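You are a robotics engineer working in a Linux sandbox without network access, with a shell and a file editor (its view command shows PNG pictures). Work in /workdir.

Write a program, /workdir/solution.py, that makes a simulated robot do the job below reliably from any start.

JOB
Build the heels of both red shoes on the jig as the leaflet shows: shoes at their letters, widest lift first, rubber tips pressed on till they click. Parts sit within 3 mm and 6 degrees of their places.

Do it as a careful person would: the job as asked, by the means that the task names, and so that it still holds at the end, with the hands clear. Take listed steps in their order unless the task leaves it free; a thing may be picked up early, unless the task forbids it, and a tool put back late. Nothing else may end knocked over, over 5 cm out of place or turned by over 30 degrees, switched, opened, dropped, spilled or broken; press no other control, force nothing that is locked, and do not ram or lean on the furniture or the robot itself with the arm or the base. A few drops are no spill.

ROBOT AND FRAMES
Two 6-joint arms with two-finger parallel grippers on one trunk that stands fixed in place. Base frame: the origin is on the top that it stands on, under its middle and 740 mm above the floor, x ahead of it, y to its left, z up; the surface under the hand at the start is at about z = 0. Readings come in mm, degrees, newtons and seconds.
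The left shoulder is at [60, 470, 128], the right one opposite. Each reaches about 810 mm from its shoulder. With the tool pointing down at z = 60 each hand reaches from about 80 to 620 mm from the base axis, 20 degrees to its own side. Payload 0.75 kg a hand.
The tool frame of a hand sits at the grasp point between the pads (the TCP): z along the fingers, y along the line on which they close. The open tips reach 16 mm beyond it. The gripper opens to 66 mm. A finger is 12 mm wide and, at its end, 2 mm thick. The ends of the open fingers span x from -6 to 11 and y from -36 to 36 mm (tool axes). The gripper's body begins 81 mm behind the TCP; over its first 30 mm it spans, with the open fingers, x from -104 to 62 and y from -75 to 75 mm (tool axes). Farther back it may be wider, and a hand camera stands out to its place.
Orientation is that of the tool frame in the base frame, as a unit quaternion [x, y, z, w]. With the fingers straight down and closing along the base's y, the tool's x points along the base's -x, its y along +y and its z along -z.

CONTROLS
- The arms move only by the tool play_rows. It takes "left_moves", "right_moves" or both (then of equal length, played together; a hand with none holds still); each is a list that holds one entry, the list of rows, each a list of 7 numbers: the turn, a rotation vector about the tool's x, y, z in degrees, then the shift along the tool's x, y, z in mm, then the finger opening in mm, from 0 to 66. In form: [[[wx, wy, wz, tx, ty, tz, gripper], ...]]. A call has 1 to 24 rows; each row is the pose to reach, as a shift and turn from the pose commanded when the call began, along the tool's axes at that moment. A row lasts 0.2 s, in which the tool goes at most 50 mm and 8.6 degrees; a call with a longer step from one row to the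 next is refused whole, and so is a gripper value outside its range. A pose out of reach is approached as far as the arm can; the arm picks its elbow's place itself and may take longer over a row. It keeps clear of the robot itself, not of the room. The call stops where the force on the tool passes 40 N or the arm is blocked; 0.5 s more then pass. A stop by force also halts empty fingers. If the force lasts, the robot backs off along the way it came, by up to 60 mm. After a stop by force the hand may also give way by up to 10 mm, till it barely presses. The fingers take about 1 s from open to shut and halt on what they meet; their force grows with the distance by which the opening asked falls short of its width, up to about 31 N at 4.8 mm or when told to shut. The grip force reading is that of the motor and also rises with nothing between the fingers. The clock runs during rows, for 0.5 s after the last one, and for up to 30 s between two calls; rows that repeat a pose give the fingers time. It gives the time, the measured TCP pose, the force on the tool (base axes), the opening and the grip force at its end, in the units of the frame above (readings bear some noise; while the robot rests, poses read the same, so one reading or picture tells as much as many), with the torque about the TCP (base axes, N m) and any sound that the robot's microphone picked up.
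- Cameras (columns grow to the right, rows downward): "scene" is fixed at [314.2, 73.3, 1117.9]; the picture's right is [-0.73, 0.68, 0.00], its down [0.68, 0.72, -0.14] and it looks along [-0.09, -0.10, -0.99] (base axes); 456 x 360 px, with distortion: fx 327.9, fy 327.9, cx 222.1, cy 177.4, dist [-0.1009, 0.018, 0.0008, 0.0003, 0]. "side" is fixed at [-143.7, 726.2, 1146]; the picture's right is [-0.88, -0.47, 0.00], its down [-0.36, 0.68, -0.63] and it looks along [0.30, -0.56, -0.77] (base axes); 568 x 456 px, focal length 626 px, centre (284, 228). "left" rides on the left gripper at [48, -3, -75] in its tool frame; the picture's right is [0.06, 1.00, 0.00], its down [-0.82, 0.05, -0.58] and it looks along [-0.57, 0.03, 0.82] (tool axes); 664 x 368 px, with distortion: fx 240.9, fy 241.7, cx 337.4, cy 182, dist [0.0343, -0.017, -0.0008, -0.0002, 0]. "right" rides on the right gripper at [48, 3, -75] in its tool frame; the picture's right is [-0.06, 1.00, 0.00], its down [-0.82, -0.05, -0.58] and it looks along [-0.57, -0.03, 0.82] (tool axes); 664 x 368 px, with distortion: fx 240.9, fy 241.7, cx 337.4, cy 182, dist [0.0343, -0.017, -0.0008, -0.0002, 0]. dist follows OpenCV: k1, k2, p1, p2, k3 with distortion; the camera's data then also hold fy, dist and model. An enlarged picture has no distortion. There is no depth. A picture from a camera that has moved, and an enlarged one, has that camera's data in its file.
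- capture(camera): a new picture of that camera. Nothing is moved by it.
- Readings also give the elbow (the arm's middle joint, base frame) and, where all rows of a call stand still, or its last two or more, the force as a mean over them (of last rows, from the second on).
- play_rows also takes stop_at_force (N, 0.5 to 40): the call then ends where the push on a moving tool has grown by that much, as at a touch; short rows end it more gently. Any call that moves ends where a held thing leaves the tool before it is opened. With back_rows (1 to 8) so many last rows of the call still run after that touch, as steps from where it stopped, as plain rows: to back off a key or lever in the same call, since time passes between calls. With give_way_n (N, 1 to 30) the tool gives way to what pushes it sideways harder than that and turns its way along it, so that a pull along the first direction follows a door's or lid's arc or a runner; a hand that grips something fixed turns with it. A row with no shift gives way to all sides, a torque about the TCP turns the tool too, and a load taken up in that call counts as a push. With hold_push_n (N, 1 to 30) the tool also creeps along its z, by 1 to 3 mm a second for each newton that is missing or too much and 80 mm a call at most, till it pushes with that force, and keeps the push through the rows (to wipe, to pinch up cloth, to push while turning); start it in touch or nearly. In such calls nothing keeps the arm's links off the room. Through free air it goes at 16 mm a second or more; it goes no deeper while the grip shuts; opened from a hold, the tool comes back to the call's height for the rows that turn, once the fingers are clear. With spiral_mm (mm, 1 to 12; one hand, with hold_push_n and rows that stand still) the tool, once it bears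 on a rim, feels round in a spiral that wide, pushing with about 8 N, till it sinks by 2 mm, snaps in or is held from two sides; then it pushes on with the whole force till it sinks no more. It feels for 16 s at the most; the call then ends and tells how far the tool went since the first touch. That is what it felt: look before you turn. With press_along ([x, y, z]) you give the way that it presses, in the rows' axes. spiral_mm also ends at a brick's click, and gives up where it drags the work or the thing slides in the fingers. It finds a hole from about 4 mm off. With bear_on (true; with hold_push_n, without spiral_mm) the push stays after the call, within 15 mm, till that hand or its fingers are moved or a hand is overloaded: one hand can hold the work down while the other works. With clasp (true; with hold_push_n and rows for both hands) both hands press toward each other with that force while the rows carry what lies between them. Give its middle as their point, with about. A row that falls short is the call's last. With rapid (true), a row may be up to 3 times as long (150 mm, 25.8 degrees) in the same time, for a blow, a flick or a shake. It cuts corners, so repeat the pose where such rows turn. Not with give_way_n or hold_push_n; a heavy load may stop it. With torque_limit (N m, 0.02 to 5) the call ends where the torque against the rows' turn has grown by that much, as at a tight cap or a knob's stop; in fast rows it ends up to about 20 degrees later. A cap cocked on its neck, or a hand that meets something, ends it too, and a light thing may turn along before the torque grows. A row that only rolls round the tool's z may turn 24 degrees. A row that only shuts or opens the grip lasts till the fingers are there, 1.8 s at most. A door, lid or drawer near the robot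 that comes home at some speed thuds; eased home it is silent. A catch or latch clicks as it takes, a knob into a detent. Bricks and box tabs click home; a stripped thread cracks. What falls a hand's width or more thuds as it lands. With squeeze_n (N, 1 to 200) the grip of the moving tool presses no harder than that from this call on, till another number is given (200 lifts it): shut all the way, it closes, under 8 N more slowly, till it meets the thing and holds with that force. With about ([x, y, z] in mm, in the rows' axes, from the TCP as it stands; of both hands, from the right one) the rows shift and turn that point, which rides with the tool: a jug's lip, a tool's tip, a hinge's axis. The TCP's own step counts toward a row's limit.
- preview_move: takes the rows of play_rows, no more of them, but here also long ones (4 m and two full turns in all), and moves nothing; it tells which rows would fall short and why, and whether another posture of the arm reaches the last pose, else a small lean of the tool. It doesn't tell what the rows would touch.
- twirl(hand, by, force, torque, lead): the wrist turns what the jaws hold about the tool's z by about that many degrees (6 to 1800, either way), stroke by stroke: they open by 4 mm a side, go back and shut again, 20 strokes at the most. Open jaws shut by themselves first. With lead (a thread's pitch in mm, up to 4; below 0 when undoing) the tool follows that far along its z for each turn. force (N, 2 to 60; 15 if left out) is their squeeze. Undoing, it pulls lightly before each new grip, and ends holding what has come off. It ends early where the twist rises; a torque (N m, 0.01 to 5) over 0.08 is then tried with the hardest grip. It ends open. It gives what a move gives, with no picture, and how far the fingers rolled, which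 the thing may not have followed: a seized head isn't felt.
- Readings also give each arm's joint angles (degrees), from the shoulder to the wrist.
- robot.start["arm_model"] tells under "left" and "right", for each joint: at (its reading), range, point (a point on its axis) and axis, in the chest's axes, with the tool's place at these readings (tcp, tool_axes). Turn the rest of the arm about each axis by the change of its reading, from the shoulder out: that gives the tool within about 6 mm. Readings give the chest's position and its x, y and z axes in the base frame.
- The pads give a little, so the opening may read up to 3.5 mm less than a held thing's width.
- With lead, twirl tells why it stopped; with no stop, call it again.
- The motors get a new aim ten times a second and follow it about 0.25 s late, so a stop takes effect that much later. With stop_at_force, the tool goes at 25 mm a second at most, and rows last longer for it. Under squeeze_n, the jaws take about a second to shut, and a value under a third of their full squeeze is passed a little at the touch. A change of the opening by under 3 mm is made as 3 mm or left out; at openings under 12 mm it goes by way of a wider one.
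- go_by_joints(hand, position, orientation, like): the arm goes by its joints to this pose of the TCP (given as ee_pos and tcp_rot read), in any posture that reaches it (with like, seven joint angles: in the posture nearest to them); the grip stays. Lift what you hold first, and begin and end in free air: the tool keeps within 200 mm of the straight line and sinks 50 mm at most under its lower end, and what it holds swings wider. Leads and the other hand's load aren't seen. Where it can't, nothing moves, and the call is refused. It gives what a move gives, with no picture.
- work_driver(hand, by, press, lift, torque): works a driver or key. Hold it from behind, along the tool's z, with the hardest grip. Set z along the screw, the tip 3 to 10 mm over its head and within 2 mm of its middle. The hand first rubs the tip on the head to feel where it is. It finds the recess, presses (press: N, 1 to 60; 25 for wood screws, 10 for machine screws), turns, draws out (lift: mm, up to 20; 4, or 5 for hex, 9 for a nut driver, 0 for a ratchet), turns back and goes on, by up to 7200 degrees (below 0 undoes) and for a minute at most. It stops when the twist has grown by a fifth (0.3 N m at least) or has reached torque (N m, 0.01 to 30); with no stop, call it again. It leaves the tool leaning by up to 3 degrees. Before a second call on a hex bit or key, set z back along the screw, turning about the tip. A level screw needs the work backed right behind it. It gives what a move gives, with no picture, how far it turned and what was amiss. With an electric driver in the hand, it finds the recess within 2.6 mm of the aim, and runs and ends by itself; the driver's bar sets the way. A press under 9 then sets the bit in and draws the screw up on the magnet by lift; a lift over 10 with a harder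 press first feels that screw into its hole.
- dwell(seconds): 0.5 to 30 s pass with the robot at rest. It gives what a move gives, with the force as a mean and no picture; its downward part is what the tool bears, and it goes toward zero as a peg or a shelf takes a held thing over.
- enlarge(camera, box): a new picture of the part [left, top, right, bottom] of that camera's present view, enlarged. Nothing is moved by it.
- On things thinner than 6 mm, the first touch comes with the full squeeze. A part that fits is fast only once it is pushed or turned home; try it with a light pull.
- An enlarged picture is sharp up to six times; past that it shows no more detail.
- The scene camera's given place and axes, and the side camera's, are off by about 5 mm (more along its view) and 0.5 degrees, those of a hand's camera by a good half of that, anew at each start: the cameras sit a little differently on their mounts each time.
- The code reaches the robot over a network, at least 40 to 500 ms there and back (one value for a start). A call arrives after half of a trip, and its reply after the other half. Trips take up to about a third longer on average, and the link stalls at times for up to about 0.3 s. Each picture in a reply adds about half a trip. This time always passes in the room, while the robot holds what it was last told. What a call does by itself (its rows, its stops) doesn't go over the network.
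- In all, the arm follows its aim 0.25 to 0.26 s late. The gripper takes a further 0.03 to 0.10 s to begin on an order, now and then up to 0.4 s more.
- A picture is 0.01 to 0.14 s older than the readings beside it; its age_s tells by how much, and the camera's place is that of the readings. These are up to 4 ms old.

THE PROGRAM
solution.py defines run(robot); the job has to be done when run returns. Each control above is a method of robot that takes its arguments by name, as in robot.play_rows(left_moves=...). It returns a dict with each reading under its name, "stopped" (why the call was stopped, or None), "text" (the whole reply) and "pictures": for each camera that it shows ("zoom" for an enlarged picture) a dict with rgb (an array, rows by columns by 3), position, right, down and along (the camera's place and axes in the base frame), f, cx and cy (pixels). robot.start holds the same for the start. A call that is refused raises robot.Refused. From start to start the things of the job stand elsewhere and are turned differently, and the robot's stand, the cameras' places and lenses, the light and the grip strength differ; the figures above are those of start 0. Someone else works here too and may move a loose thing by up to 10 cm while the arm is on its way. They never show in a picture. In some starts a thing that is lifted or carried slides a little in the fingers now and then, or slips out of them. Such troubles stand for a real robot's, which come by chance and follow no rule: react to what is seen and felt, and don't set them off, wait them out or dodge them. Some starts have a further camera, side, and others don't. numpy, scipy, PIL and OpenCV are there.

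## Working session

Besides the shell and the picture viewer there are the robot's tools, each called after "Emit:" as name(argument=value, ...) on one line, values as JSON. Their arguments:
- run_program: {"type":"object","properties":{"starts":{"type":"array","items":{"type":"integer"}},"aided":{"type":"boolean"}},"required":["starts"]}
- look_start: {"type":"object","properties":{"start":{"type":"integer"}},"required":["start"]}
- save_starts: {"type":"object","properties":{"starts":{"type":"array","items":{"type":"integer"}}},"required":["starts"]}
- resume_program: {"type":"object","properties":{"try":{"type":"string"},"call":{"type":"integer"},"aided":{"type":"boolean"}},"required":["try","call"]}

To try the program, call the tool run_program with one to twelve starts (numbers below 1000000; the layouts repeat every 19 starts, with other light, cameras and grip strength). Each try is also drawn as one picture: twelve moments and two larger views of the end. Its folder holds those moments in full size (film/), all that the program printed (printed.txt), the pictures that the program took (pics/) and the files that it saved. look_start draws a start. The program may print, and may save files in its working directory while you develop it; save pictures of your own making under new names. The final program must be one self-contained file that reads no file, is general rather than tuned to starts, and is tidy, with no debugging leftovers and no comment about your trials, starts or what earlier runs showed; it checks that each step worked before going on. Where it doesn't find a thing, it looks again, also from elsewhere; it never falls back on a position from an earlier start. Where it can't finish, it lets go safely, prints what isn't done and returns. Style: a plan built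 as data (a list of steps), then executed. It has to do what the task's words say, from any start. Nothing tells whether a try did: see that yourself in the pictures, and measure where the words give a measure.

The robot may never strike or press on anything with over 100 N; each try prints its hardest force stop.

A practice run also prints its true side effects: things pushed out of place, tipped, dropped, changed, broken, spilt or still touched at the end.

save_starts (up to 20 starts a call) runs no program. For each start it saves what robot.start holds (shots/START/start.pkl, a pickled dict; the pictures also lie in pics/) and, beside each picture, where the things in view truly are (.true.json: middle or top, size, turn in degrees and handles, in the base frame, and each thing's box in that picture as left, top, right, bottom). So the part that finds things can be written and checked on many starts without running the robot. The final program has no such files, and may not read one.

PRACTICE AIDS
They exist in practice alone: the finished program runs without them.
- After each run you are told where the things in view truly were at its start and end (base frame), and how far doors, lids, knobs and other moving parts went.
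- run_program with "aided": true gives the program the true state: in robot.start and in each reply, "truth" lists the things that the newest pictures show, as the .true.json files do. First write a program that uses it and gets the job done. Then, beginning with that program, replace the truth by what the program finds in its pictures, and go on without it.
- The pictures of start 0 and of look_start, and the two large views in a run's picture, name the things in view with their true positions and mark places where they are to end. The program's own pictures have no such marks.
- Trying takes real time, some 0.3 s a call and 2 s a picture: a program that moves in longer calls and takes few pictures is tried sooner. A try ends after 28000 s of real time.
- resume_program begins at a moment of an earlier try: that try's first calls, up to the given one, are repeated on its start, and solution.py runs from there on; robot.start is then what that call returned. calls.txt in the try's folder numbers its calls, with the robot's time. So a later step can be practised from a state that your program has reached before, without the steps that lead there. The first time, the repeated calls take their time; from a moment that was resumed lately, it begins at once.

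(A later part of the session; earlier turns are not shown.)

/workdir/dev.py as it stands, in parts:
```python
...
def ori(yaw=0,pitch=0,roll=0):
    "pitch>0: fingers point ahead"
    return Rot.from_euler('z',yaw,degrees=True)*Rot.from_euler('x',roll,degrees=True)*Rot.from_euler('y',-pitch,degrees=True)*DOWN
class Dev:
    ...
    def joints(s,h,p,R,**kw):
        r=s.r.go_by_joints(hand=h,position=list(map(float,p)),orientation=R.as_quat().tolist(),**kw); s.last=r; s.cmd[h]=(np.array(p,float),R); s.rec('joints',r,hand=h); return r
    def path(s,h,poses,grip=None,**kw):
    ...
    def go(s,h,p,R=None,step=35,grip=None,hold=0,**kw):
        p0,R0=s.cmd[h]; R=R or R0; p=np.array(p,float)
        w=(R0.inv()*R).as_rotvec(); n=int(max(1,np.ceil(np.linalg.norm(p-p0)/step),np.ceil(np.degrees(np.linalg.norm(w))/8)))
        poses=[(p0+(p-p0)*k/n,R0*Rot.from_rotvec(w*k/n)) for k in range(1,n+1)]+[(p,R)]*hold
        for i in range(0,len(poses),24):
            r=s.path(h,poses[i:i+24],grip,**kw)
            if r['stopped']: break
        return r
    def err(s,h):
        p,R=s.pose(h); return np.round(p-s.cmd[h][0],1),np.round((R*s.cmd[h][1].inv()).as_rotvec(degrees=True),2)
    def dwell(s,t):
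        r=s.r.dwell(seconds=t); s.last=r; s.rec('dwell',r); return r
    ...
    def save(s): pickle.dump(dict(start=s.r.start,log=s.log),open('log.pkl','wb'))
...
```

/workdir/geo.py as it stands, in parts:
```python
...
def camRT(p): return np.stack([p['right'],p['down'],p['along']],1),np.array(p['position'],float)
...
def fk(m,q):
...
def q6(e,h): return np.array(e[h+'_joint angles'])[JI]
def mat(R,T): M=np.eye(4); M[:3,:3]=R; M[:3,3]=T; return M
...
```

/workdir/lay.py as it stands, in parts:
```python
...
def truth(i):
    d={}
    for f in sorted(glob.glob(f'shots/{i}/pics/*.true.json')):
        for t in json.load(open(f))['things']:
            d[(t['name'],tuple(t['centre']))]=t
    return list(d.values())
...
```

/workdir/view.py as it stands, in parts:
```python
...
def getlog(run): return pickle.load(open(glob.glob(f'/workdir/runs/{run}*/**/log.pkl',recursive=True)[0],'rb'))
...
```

```bash
cd /workdir; cat > t8.py <<'E'
from geo import *; from lay import truth; from mont import load; from view import *
np.set_printoptions(precision=2,suppress=True,linewidth=170)
for i in range(19):
    T=truth(i); L=[t for t in T if t['name']=='leaflet']
    if not L: continue
    L=L[0]; a=np.radians(L['yaw']+90); n=np.array([np.cos(a),np.sin(a)]); t_=np.array([-n[1],n[0]]); out=[]
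    for t in T:
        if 'lift' in t['name'] or 'tip' in t['name']:
            d=np.array(t['centre'][:2])+[113,0]-L['centre'][:2]
            if abs(d@t_)<210+75 and d@n>-39-40: out.append((t['name'][:5],t['centre'][:2],round(-39-d@n),round(abs(d@t_)-210)))
    print(i,out,[ (t['name'],t['centre'][:2]) for t in T if not any(k in t['name'] for k in('lift','tip','shoe','jig','board','leaflet'))])
G=getlog('005'); E=[e for e in G['log'] if e['kind']=='pic']; m=G['start']['arm_model']['left']
K=np.array([np.linalg.inv(mat(Rot.from_quat(e['left_tcp_rot']).as_matrix(),e['left_ee_pos']))@mat(*camRT(e['pic'])) for e in E])
print(K[:14,:3,3],K[:,:3,3].std(0),Rot.from_matrix(K[0,:3,:3].T@K[:,:3,:3]).as_rotvec(degrees=True).std(0))
K2=np.array([np.linalg.inv(fk(m,q6(e,'left'))[0])@mat(*camRT(e['pic'])) for e in E]);print(K2[:,:3,3].std(0),Rot.from_matrix(K2[0,:3,:3].T@K2[:,:3,:3]).as_rotvec(degrees=True).std(0))
np.set_printoptions(precision=5); print(E[0]['pic']['right'],E[0]['pic']['position'],E[1]['pic']['position'],K.mean(0))
print([round(e['clock'],1) for e in G['log'] if e['kind']!='pic'])
for h in('left','right'):
    K=np.mean([np.linalg.inv(mat(Rot.from_quat(s[h+'_tcp_rot']).as_matrix(),s[h+'_ee_pos']))@mat(*camRT(s['pictures'][h])) for s in map(load,range(19))],0); print(K,Rot.from_matrix(K[:3,:3]).as_rotvec(degrees=True))
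E
python t8.py
```

```text
0 [('orang', [424.0, 275.0], 12, 59)] []
1 [('brown', [432.0, -283.0], 11, 68)] []
2 [] []
3 [] []
4 [('brown', [420.0, -394.0], 7, 57)] []
5 [('brown', [460.0, -279.0], 32, 66)] []
6 [] []
7 [('orang', [429.0, 348.0], 13, 52)] []
8 [] []
9 [] []
10 [('orang', [432.0, 256.0], 17, 0)] []
11 [] []
12 [] []
13 [('orang', [438.0, 322.0], 28, 19)] []
14 [] []
15 [] []
16 [] []
18 [] []
[[ 47.39  -3.02 -75.2 ]
 [ 47.48  -3.02 -75.38]
 [ 47.1   -1.98 -74.26]
 [ 47.25  -1.68 -73.93]
 [ 47.6   -2.59 -74.85]
 [ 47.7   -2.49 -74.83]
 [ 47.69  -2.59 -75.44]
 [ 47.84  -2.71 -74.09]
 [ 47.95  -2.61 -73.99]
 [ 46.9   -3.19 -75.19]
 [ 46.44  -3.59 -75.46]
 [ 47.28  -2.74 -74.15]
 [ 47.27  -2.74 -74.05]
 [ 46.69  -2.8  -74.94]] [0.42 0.38 0.47] [0.15 0.08 0.1 ]
[0.53 0.45 0.42] [0.16 0.08 0.09]
[-0.0547  0.9976  0.0425] [335.7 182.5 357.8] [335.7 182.5 358. ] [[  0.05953  -0.81581  -0.57524  47.61764]
 [  0.99824   0.04797   0.03528  -2.76676]
 [ -0.00117  -0.57632   0.81721 -74.75214]
 [  0.        0.        0.        1.     ]]
[1.9, 3.3, 5.0, 6.3, 7.8, 9.3, 10.8, 12.3, 13.8, 15.4, 18.7, 20.6, 23.0, 24.9, 26.4, 28.8, 31.1, 32.8, 35.1, 37.0, 38.7, 41.8, 43.7, 45.8, 47.3, 48.9, 52.4, 55.8, 57.8, 59.4, 61.5, 63.6, 65.7, 68.0]
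[[  0.06047  -0.81687  -0.57366  47.65091]
 [  0.99815   0.04966   0.03451  -2.93783]
 [  0.00028  -0.57469   0.81836 -74.60795]
 [  0.        0.        0.        1.     ]] [-28.05659 -26.43269  83.58898]
[[ -0.05997  -0.81671  -0.57391  47.38944]
 [  0.99821  -0.04901  -0.03457   2.79817]
 [  0.00012  -0.57492   0.81818 -75.70796]
 [  0.        0.        0.        1.     ]] [-26.86076 -28.53339  90.21676]
```

```bash
cd /workdir; cat > t8.py <<'E'
from geo import *; from lay import truth; from mont import load; from view import *
np.set_printoptions(precision=2,suppress=True,linewidth=170)
G=getlog('005'); E=[e for e in G['log'] if e['kind']=='pic']; m=G['start']['arm_model']['left']
for e in E[50:]:
    K=np.linalg.inv(mat(Rot.from_quat(e['left_tcp_rot']).as_matrix(),e['left_ee_pos']))@mat(*camRT(e['pic']))
    print(e['tag'],K[:3,3],e['left_ee_pos'],e['left_tcp_rot'],e['pic']['position'],e['left_joint angles'])
for r in('003','004'):
  G=getlog(r); print(r)
  for e in G['log'][:200]:
    if e['kind']!='pic' and r=='003': print(e['kind'],e['clock'],e['left_ee_pos'],e['cmd']['left'][0],e['left_joint angles'],e['left_contact_force'])
E
python t8.py | cut -c1-190 | head -80
```

```text
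 [ 47.93  -2.24 -74.48] [399.2, 97.5, 183.1] [0.705, 0.709, 0.017, -0.001] [395.  143.5 258.7] [48.5, 31.1, 0.0, 53.4, -2.0, 95.7, -41.5]
 [ 48.33  -1.93 -74.46] [399.2, 97.5, 183.1] [0.705, 0.709, 0.017, -0.001] [395.3 143.9 258.7] [48.5, 31.1, 0.0, 53.4, -2.0, 95.7, -41.5]
 [ 48.33  -1.93 -74.46] [399.2, 97.5, 183.1] [0.705, 0.709, 0.017, -0.001] [395.3 143.9 258.7] [48.5, 31.1, 0.0, 53.4, -2.0, 95.7, -41.5]
 [ 47.6   -2.54 -75.08] [298.3, 306.1, 250.6] [0.005, 1.0, 0.003, 0.016] [248.3 303.6 324.1] [35.4, -14.0, 0.0, 100.8, -1.4, 92.0, 34.8]
f66 [ 47.57  -2.81 -74.66] [252.9, 346.3, 51.8] [-0.003, 1.0, 0.0, 0.02] [202.4 343.2 124.5] [33.8, -14.2, 0.0, 141.6, -1.6, 50.8, 35.1]
fz66 [ 47.57  -2.81 -74.66] [252.9, 346.3, 51.8] [-0.003, 1.0, 0.0, 0.02] [202.4 343.2 124.5] [33.8, -14.2, 0.0, 141.6, -1.6, 50.8, 35.1]
f50 [ 47.62  -2.75 -74.76] [252.3, 346.8, 50.7] [-0.003, 1.0, -0.001, 0.021] [201.6 343.9 123.4] [33.8, -14.2, 0.0, 141.9, -1.6, 50.4, 35.0]
fz50 [ 47.62  -2.65 -74.76] [252.3, 346.8, 50.7] [-0.003, 1.0, -0.001, 0.021] [201.6 344.  123.4] [33.8, -14.2, 0.0, 141.9, -1.6, 50.4, 35.0]
f36 [ 47.26  -2.51 -74.76] [251.0, 347.6, 50.5] [-0.003, 1.0, 0.002, 0.018] [201.1 344.5 123.5] [33.7, -14.2, 0.0, 141.9, -1.6, 50.8, 35.0]
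fz36 [ 47.26  -2.51 -74.76] [251.0, 347.6, 50.5] [-0.003, 1.0, 0.002, 0.018] [201.1 344.5 123.5] [33.7, -14.2, 0.0, 141.9, -1.6, 50.8, 35.0]
f20 [ 47.15  -2.61 -74.86] [250.9, 347.7, 50.3] [-0.003, 1.0, 0.002, 0.018] [201.1 344.5 123.4] [33.7, -14.2, 0.0, 141.9, -1.6, 50.8, 35.0]
fz20 [ 47.15  -2.61 -74.86] [250.9, 347.7, 50.3] [-0.003, 1.0, 0.002, 0.018] [201.1 344.5 123.4] [33.7, -14.2, 0.0, 141.9, -1.6, 50.8, 35.0]
f0 [ 47.37  -2.8  -74.96] [250.9, 347.6, 50.1] [0.002, 1.0, 0.002, 0.017] [201.  344.7 123.4] [33.7, -14.1, 0.0, 141.9, -1.5, 50.8, 34.5]
fz0 [ 47.37  -2.8  -74.96] [250.9, 347.6, 50.1] [0.002, 1.0, 0.002, 0.017] [201.  344.7 123.4] [33.7, -14.1, 0.0, 141.9, -1.5, 50.8, 34.5]Traceback (most recent call last):
  File "/workdir/t8.py", line 8, in <module>
    G=getlog(r); print(r)
  File "/workdir/view.py", line 2, in getlog
    def getlog(run): return pickle.load(open(glob.glob(f'/workdir/runs/{run}*/**/log.pkl',recursive=True)[0],'rb'))
                                             ~~~~~~~~~~~~~~~~~~~~~~~~~~~~~~~~~~~~~~~~~~~~~~~~~~~~~~~~~~~~^^^
IndexError: list index out of range
```

```bash
cd /workdir; cat > solution.py <<'E'
import sys; sys.path.insert(0,'/workdir')
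from dev import *
import geo
np.set_printoptions(precision=2,suppress=True,linewidth=170)
def run(robot):
    d=Dev(robot); h='left'; m=robot.start['arm_model'][h]
    P=np.array([250,27,175.]); R=ori()
    d.joints(h,[260,60,220],R); d.go(h,P,R)
    def rep(tag):
        e=d.err(h); print(tag,e[0],e[1],geo.q6(d.last,h)-q0,np.array(d.last[h+'_contact_force']))
    q0=geo.q6(d.last,h); F0=geo.fk(m,q0)[0]; G=geo.mat(R.as_matrix(),P)
    def at(dq):
        M=geo.fk(m,q0+dq)[0]@np.linalg.inv(F0)@G; return M[:3,3],Rot.from_matrix(M[:3,:3])
    s=np.array([1,-1,-1,1,1,1.])
    print(q0,at(s)[0]-P)
    for sg in(1,-1):
        d.path(h,[at(sg*3*s)]*2+[at(sg*1.5*s),at(0*s)]); rep('A%d'%sg)
        for t in(.5,1,3): d.dwell(t); rep(' dwell')
        for k in range(2): d.path(h,[at(0*s)]*3); rep(' hold')
    for a in(3,3,2,1.5,1):
        d.path(h,[at(a*s)]*3+[at(a*s*k/4) for k in(3,2,1,0)]+[at(0*s)]*2); rep('B%.1f'%a)
    for k in range(1,7):
        d.path(h,[at(-.1*k*s)]*2); rep('step')
    for sg in(1,-1,1,-1):
        d.path(h,[at(sg*s*a*(-1)**k) for k,a in enumerate(np.linspace(2,0,12)) for _ in(0,1)]); rep('D%d'%sg)
    for sg in(1,-1):
        d.path(h,[at(sg*s*a*(-1)**k) for k,a in enumerate(np.linspace(2,0,24))]); rep('E%d'%sg)
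    d.path(h,[at(2*s)]*3+[at(2*s*k/4) for k in(3,2,1,0)]+[at(0*s)]*2); rep('B')
    for k in range(1,5): d.go(h,P-[0,0,10*k],R,step=5); rep('down')
    for k in range(3): d.go(h,d.cmd[h][0]-[0,0,10],R,step=5,stop_at_force=3); rep('downf')
    d.save()
E
```

```text
(no output)
```

Emit:
run_program(starts=[0])

```text
start 0: the program crashed; ended at 2 s after 3 calls; force stops 0; side effects: none; picture: runs/006_start0/film.png
truly, at the start (base frame, mm): heeling jig middle [330.0, -25.0, 59.0], turned -90.0 degrees; left red shoe middle [342.0, 175.0, 73.0], turned 0.0 degrees; brown heel lift middle [339.0, 275.0, 20.0], turned 1.0 degrees; cream heel lift middle [254.0, 274.0, 20.0], turned 1.0 degrees; orange heel lift middle [424.0, 275.0, 20.0], turned 1.0 degrees; grey heel lift middle [339.0, 357.0, 20.0], turned 1.0 degrees; right red shoe middle [346.0, -217.0, 73.0], turned 1.0 degrees; brown heel lift middle [432.0, -397.0, 20.0], turned 1.0 degrees; cream heel lift middle [347.0, -398.0, 20.0], turned 1.0 degrees; orange heel lift middle [261.0, -317.0, 20.0], turned 1.0 degrees; grey heel lift middle [346.0, -316.0, 20.0], turned 1.0 degrees; rubber heel tip middle [424.0, 357.0, 20.0], turned 1.0 degrees; rubber heel tip middle [262.0, -399.0, 20.0], turned 1.0 degrees; right heel parts board middle [347.0, -304.0, 51.0], turned -89.0 degrees; left heel parts board middle [341.0, 263.0, 51.0], turned -89.0 degrees; leaflet middle [611.0, 11.0, 133.0], turned -85.0 degrees
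truly, at the end (base frame, mm): heeling jig middle [330.0, -25.0, 59.0], turned -90.0 degrees; left red shoe middle [342.0, 175.0, 73.0], turned 0.0 degrees; brown heel lift middle [339.0, 275.0, 20.0], turned 1.0 degrees; cream heel lift middle [254.0, 274.0, 20.0], turned 1.0 degrees; orange heel lift middle [424.0, 275.0, 20.0], turned 1.0 degrees; grey heel lift middle [339.0, 357.0, 20.0], turned 1.0 degrees; right red shoe middle [346.0, -217.0, 73.0], turned 1.0 degrees; brown heel lift middle [432.0, -397.0, 20.0], turned 1.0 degrees; cream heel lift middle [347.0, -398.0, 20.0], turned 1.0 degrees; orange heel lift middle [261.0, -317.0, 20.0], turned 1.0 degrees; grey heel lift middle [346.0, -316.0, 20.0], turned 1.0 degrees; rubber heel tip middle [424.0, 357.0, 20.0], turned 1.0 degrees; rubber heel tip middle [262.0, -399.0, 20.0], turned 1.0 degrees; right heel parts board middle [347.0, -304.0, 51.0], turned -89.0 degrees; left heel parts board middle [341.0, 263.0, 51.0], turned -89.0 degrees; leaflet middle [611.0, 11.0, 133.0], turned -85.0 degrees
[66.9 25.7 65.  -0.1 90.3 66.6] [-11.24  -3.6   13.65]
Traceback (most recent call last):
  File "solution.py", line 17, in run
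    d.path(h,[at(sg*3*s)]*2+[at(sg*1.5*s),at(0*s)]); rep('A%d'%sg)
    ~~~~~~^^^^^^^^^^^^^^^^^^^^^^^^^^^^^^^^^^^^^^^^^
  File "/workdir/dev.py", line 22, in path
    r=s.r.play_rows(**{h+'_moves':[np.array(rows,float).tolist()]},**kw); s.last=r
Refused: row 1 steps farther than a row can; nothing moved
```

```bash
cd /workdir; python - <<'E'
s=open('solution.py').read()
s=s.replace("d.path(h,[at(sg*3*s)]*2+[at(sg*1.5*s),at(0*s)])","d.path(h,[at(sg*1.5*s)]+[at(sg*3*s)]*2+[at(sg*1.5*s),at(0*s)])")
s=s.replace("d.path(h,[at(a*s)]*3+","d.path(h,[at(a*s/2)]+[at(a*s)]*2+")
s=s.replace("np.linspace(2,0,12)","np.linspace(1.2,0,12)").replace("np.linspace(2,0,24)","np.linspace(1.2,0,24)")
open('solution.py','w').write(s)
E
```

```text
(no output)
```

Emit:
run_program(starts=[0], aided=true)

```text
start 0: the program ran to its end; ended at 83 s after 39 calls; force stops 0; side effects: none; picture: runs/007_start0/film.png
truly, at the start (base frame, mm): heeling jig middle [330.0, -25.0, 59.0], turned -90.0 degrees; left red shoe middle [342.0, 175.0, 73.0], turned 0.0 degrees; brown heel lift middle [339.0, 275.0, 20.0], turned 1.0 degrees; cream heel lift middle [254.0, 274.0, 20.0], turned 1.0 degrees; orange heel lift middle [424.0, 275.0, 20.0], turned 1.0 degrees; grey heel lift middle [339.0, 357.0, 20.0], turned 1.0 degrees; right red shoe middle [346.0, -217.0, 73.0], turned 1.0 degrees; brown heel lift middle [432.0, -397.0, 20.0], turned 1.0 degrees; cream heel lift middle [347.0, -398.0, 20.0], turned 1.0 degrees; orange heel lift middle [261.0, -317.0, 20.0], turned 1.0 degrees; grey heel lift middle [346.0, -316.0, 20.0], turned 1.0 degrees; rubber heel tip middle [424.0, 357.0, 20.0], turned 1.0 degrees; rubber heel tip middle [262.0, -399.0, 20.0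], turned 1.0 degrees; right heel parts board middle [347.0, -304.0, 51.0], turned -89.0 degrees; left heel parts board middle [341.0, 263.0, 51.0], turned -89.0 degrees; leaflet middle [611.0, 11.0, 133.0], turned -85.0 degrees
truly, at the end (base frame, mm): heeling jig middle [330.0, -25.0, 59.0], turned -90.0 degrees; left red shoe middle [342.0, 175.0, 73.0], turned 0.0 degrees; brown heel lift middle [339.0, 275.0, 20.0], turned 1.0 degrees; cream heel lift middle [254.0, 274.0, 20.0], turned 1.0 degrees; orange heel lift middle [424.0, 275.0, 20.0], turned 1.0 degrees; grey heel lift middle [339.0, 357.0, 20.0], turned 1.0 degrees; right red shoe middle [346.0, -217.0, 73.0], turned 1.0 degrees; brown heel lift middle [432.0, -397.0, 20.0], turned 1.0 degrees; cream heel lift middle [347.0, -398.0, 20.0], turned 1.0 degrees; orange heel lift middle [261.0, -317.0, 20.0], turned 1.0 degrees; grey heel lift middle [346.0, -316.0, 20.0], turned 1.0 degrees; rubber heel tip middle [424.0, 357.0, 20.0], turned 1.0 degrees; rubber heel tip middle [262.0, -399.0, 20.0], turned 1.0 degrees; right heel parts board middle [347.0, -304.0, 51.0], turned -89.0 degrees; left heel parts board middle [341.0, 263.0, 51.0], turned -89.0 degrees; leaflet middle [611.0, 11.0, 133.0], turned -85.0 degrees
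0.5   1.  -19.2] [ 2.41  0.8  -0.34] [ 0.   1.5  0.2 -0.1 -0.2 -0.1] [ 0.9 -1.6 -2.1]
 hold [ -0.5   0.9 -18.9] [ 2.29  0.69 -0.34] [ 0.   1.5  0.2 -0.1 -0.2 -0.1] [ 0.4 -0.7 -2.4]
 hold [ -0.1   0.7 -18.8] [ 2.29  0.69 -0.34] [ 0.   1.4  0.2 -0.1 -0.2 -0.1] [ 0.8 -1.2 -1.3]
B3.0 [-2.2 -0.1 -4.7] [0.34 0.46 0.23] [ 0.  -0.1 -0.1  0.4 -0.2  0.5] [-0.2 -1.4  2.2]
B3.0 [-3.3  0.3 -4.3] [0.34 0.46 0.11] [ 0.1 -0.3  0.2  0.5 -0.3  0.5] [ 0.2 -2.5  2.9]
B2.0 [-2.  -1.  -4.4] [0.57 0.11 0.11] [ 0.2  0.1 -0.4  0.1 -0.2  0.6] [-0.4 -1.1  3.3]
B1.5 [-2.  -0.1 -5.6] [0.69 0.34 0.  ] [ 0.1  0.  -0.2  0.1 -0.1  0.3] [ 0.8 -2.2  2.8]
B1.0 [-2.4 -0.1 -7.4] [0.69 0.46 0.  ] [ 0.1  0.   0.2  0.2 -0.4  0.4] [ 0.8 -3.5  2.6]
step [-2.7  0.2 -7.3] [0.67 0.39 0.  ] [ 0.   0.   0.5  0.2 -0.6  0.3] [-0.6  0.9  0.8]
step [-3.7  0.5 -7.2] [1.   0.56 0.01] [ 0.   0.2  0.4  0.1 -0.4  0.2] [-1.2  2.   0.5]
step [-2.9  0.3 -5.6] [0.64 0.49 0.01] [-0.2  0.2  0.5  0.1 -0.6  0.1] [-0.7 -1.5  1.6]
step [-3.1  0.5 -6.6] [0.62 0.54 0.01] [-0.3  0.4  0.6  0.  -0.7  0. ] [-2.3  2.3 -0.1]
step [-2.9 -0.2 -5.8] [0.49 0.59 0.02] [-0.4  0.4  0.7  0.  -0.9 -0.1] [ 0.6 -1.6  2.2]
step [-2.5 -0.1 -5.9] [0.47 0.53 0.02] [-0.5  0.5  0.7 -0.2 -0.9 -0.3] [-1.3  2.   0.9]
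D1 [ -1.4   0.7 -16.5] [1.95 0.69 0.11] [ 0.1  1.1  0.3  0.  -0.2  0.3] [ 0.2 -1.7 -0.9]
D-1 [  0.4   1.6 -12.5] [1.83 0.57 0.  ] [-0.2  0.8 -0.1  0.   0.1  0.1] [-1.7  4.5 -2.1]
D1 [ -0.7   0.9 -15.4] [1.95 0.8  0.  ] [-0.1  1.1  0.   0.1  0.   0.2] [ 0.9 -2.8  0. ]
D-1 [ -0.4   1.9 -15.2] [1.95 0.69 0.11] [-0.1  0.9  0.4  0.1 -0.2  0.2] [ 1.2 -2.7  0.3]
E1 [ -1.    1.4 -12. ] [ 1.49  0.8  -0.11] [-0.1  0.7  0.1  0.2  0.   0. ] [-1.5  2.3 -0.7]
E-1 [ -0.2   2.6 -13.2] [1.83 0.92 0.  ] [-0.2  0.7  0.2  0.2  0.1  0. ] [-1.7  4.9 -1.8]
B [-3.1 -0.3 -5. ] [0.46 0.23 0.23] [ 0.2 -0.3  0.3  0.2 -0.6  0.6] [-0.7 -2.2  1.8]
down [-2.9 -0.2 -4.4] [0.46 0.23 0.23] [ 0.2 -0.2  2.   0.2 -2.3  0.6] [ 0.8 -1.9  2.1]
down [-2.5 -0.4 -4.4] [0.34 0.23 0.11] [ 0.2  0.   3.6  0.2 -4.1  0.6] [ 0.  -2.3  1.5]
down [-2.5 -0.4 -4.7] [0.34 0.23 0.23] [ 0.1  0.2  5.2  0.2 -6.   0.6] [ 0.2 -1.8  2.4]
down [-2.3 -0.9 -3.9] [0.46 0.23 0.23] [ 0.1  0.6  6.4  0.2 -7.6  0.6] [ 0.6 -1.4  2.6]
downf [-2.2 -0.8 -4.2] [0.46 0.23 0.23] [ 0.1  0.8  7.9  0.2 -9.3  0.5] [ 0.8 -1.9  2.4]
downf [-2.3  0.2 -3.8] [0.46 0.23 0.23] [  0.1   1.    9.5   0.2 -11.1   0.5] [ 0.2 -1.3  2.2]
downf [-2.2  0.2 -3.5] [0.46 0.23 0.23] [  0.1   1.4  10.7   0.2 -12.7   0.5] [ 0.7 -0.9  2.3]
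```

```bash
cd /workdir; head -14 runs/007_start0/printed.txt
```

```text
[66.9 25.7 65.  -0.1 90.3 66.6] [-11.24  -3.6   13.65]
A1 [-3.  -0.8 -3.2] [0.46 0.34 0.34] [ 0.1 -0.1 -0.3  0.4 -0.1  0.8] [ 0.  -2.5  1.9]
 dwell [-2.7 -0.8 -5.1] [0.57 0.46 0.23] [ 0.1  0.  -0.2  0.3 -0.1  0.6] [0.6 0.8 0.8]
 dwell [-2.7 -0.7 -5.4] [0.57 0.46 0.23] [ 0.1  0.1 -0.2  0.2 -0.1  0.6] [-0.6  0.2 -0.7]
 dwell [-2.8 -0.6 -5.9] [0.69 0.46 0.23] [ 0.1  0.1 -0.2  0.2 -0.1  0.6] [-0.2  0.6  0.7]
 hold [-2.8 -0.5 -6.1] [0.69 0.46 0.23] [ 0.1  0.1 -0.1  0.2 -0.1  0.6] [-0.5  1.9  1.1]
 hold [-2.8 -0.4 -6.3] [0.8  0.34 0.23] [ 0.1  0.1 -0.1  0.2 -0.1  0.6] [-0.5  1.3  0.2]
A-1 [ -0.4   1.3 -21.6] [ 2.64  0.92 -0.46] [ 0.   1.6  0.4 -0.1 -0.3 -0.2] [ 0.4  0.6 -3.1]
 dwell [ -0.4   1.2 -21.1] [ 2.64  0.8  -0.34] [ 0.   1.6  0.4 -0.1 -0.2 -0.1] [ 0.6  0.  -2.6]
 dwell [ -0.4   1.2 -20.7] [ 2.52  0.8  -0.34] [ 0.   1.6  0.3 -0.1 -0.2 -0.1] [ 0.5 -0.3 -2.5]
 dwell [ -0.5   1.  -19.2] [ 2.41  0.8  -0.34] [ 0.   1.5  0.2 -0.1 -0.2 -0.1] [ 0.9 -1.6 -2.1]
 hold [ -0.5   0.9 -18.9] [ 2.29  0.69 -0.34] [ 0.   1.5  0.2 -0.1 -0.2 -0.1] [ 0.4 -0.7 -2.4]
 hold [ -0.1   0.7 -18.8] [ 2.29  0.69 -0.34] [ 0.   1.4  0.2 -0.1 -0.2 -0.1] [ 0.8 -1.2 -1.3]
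B3.0 [-2.2 -0.1 -4.7] [0.34 0.46 0.23] [ 0.  -0.1 -0.1  0.4 -0.2  0.5] [-0.2 -1.4  2.2]
```

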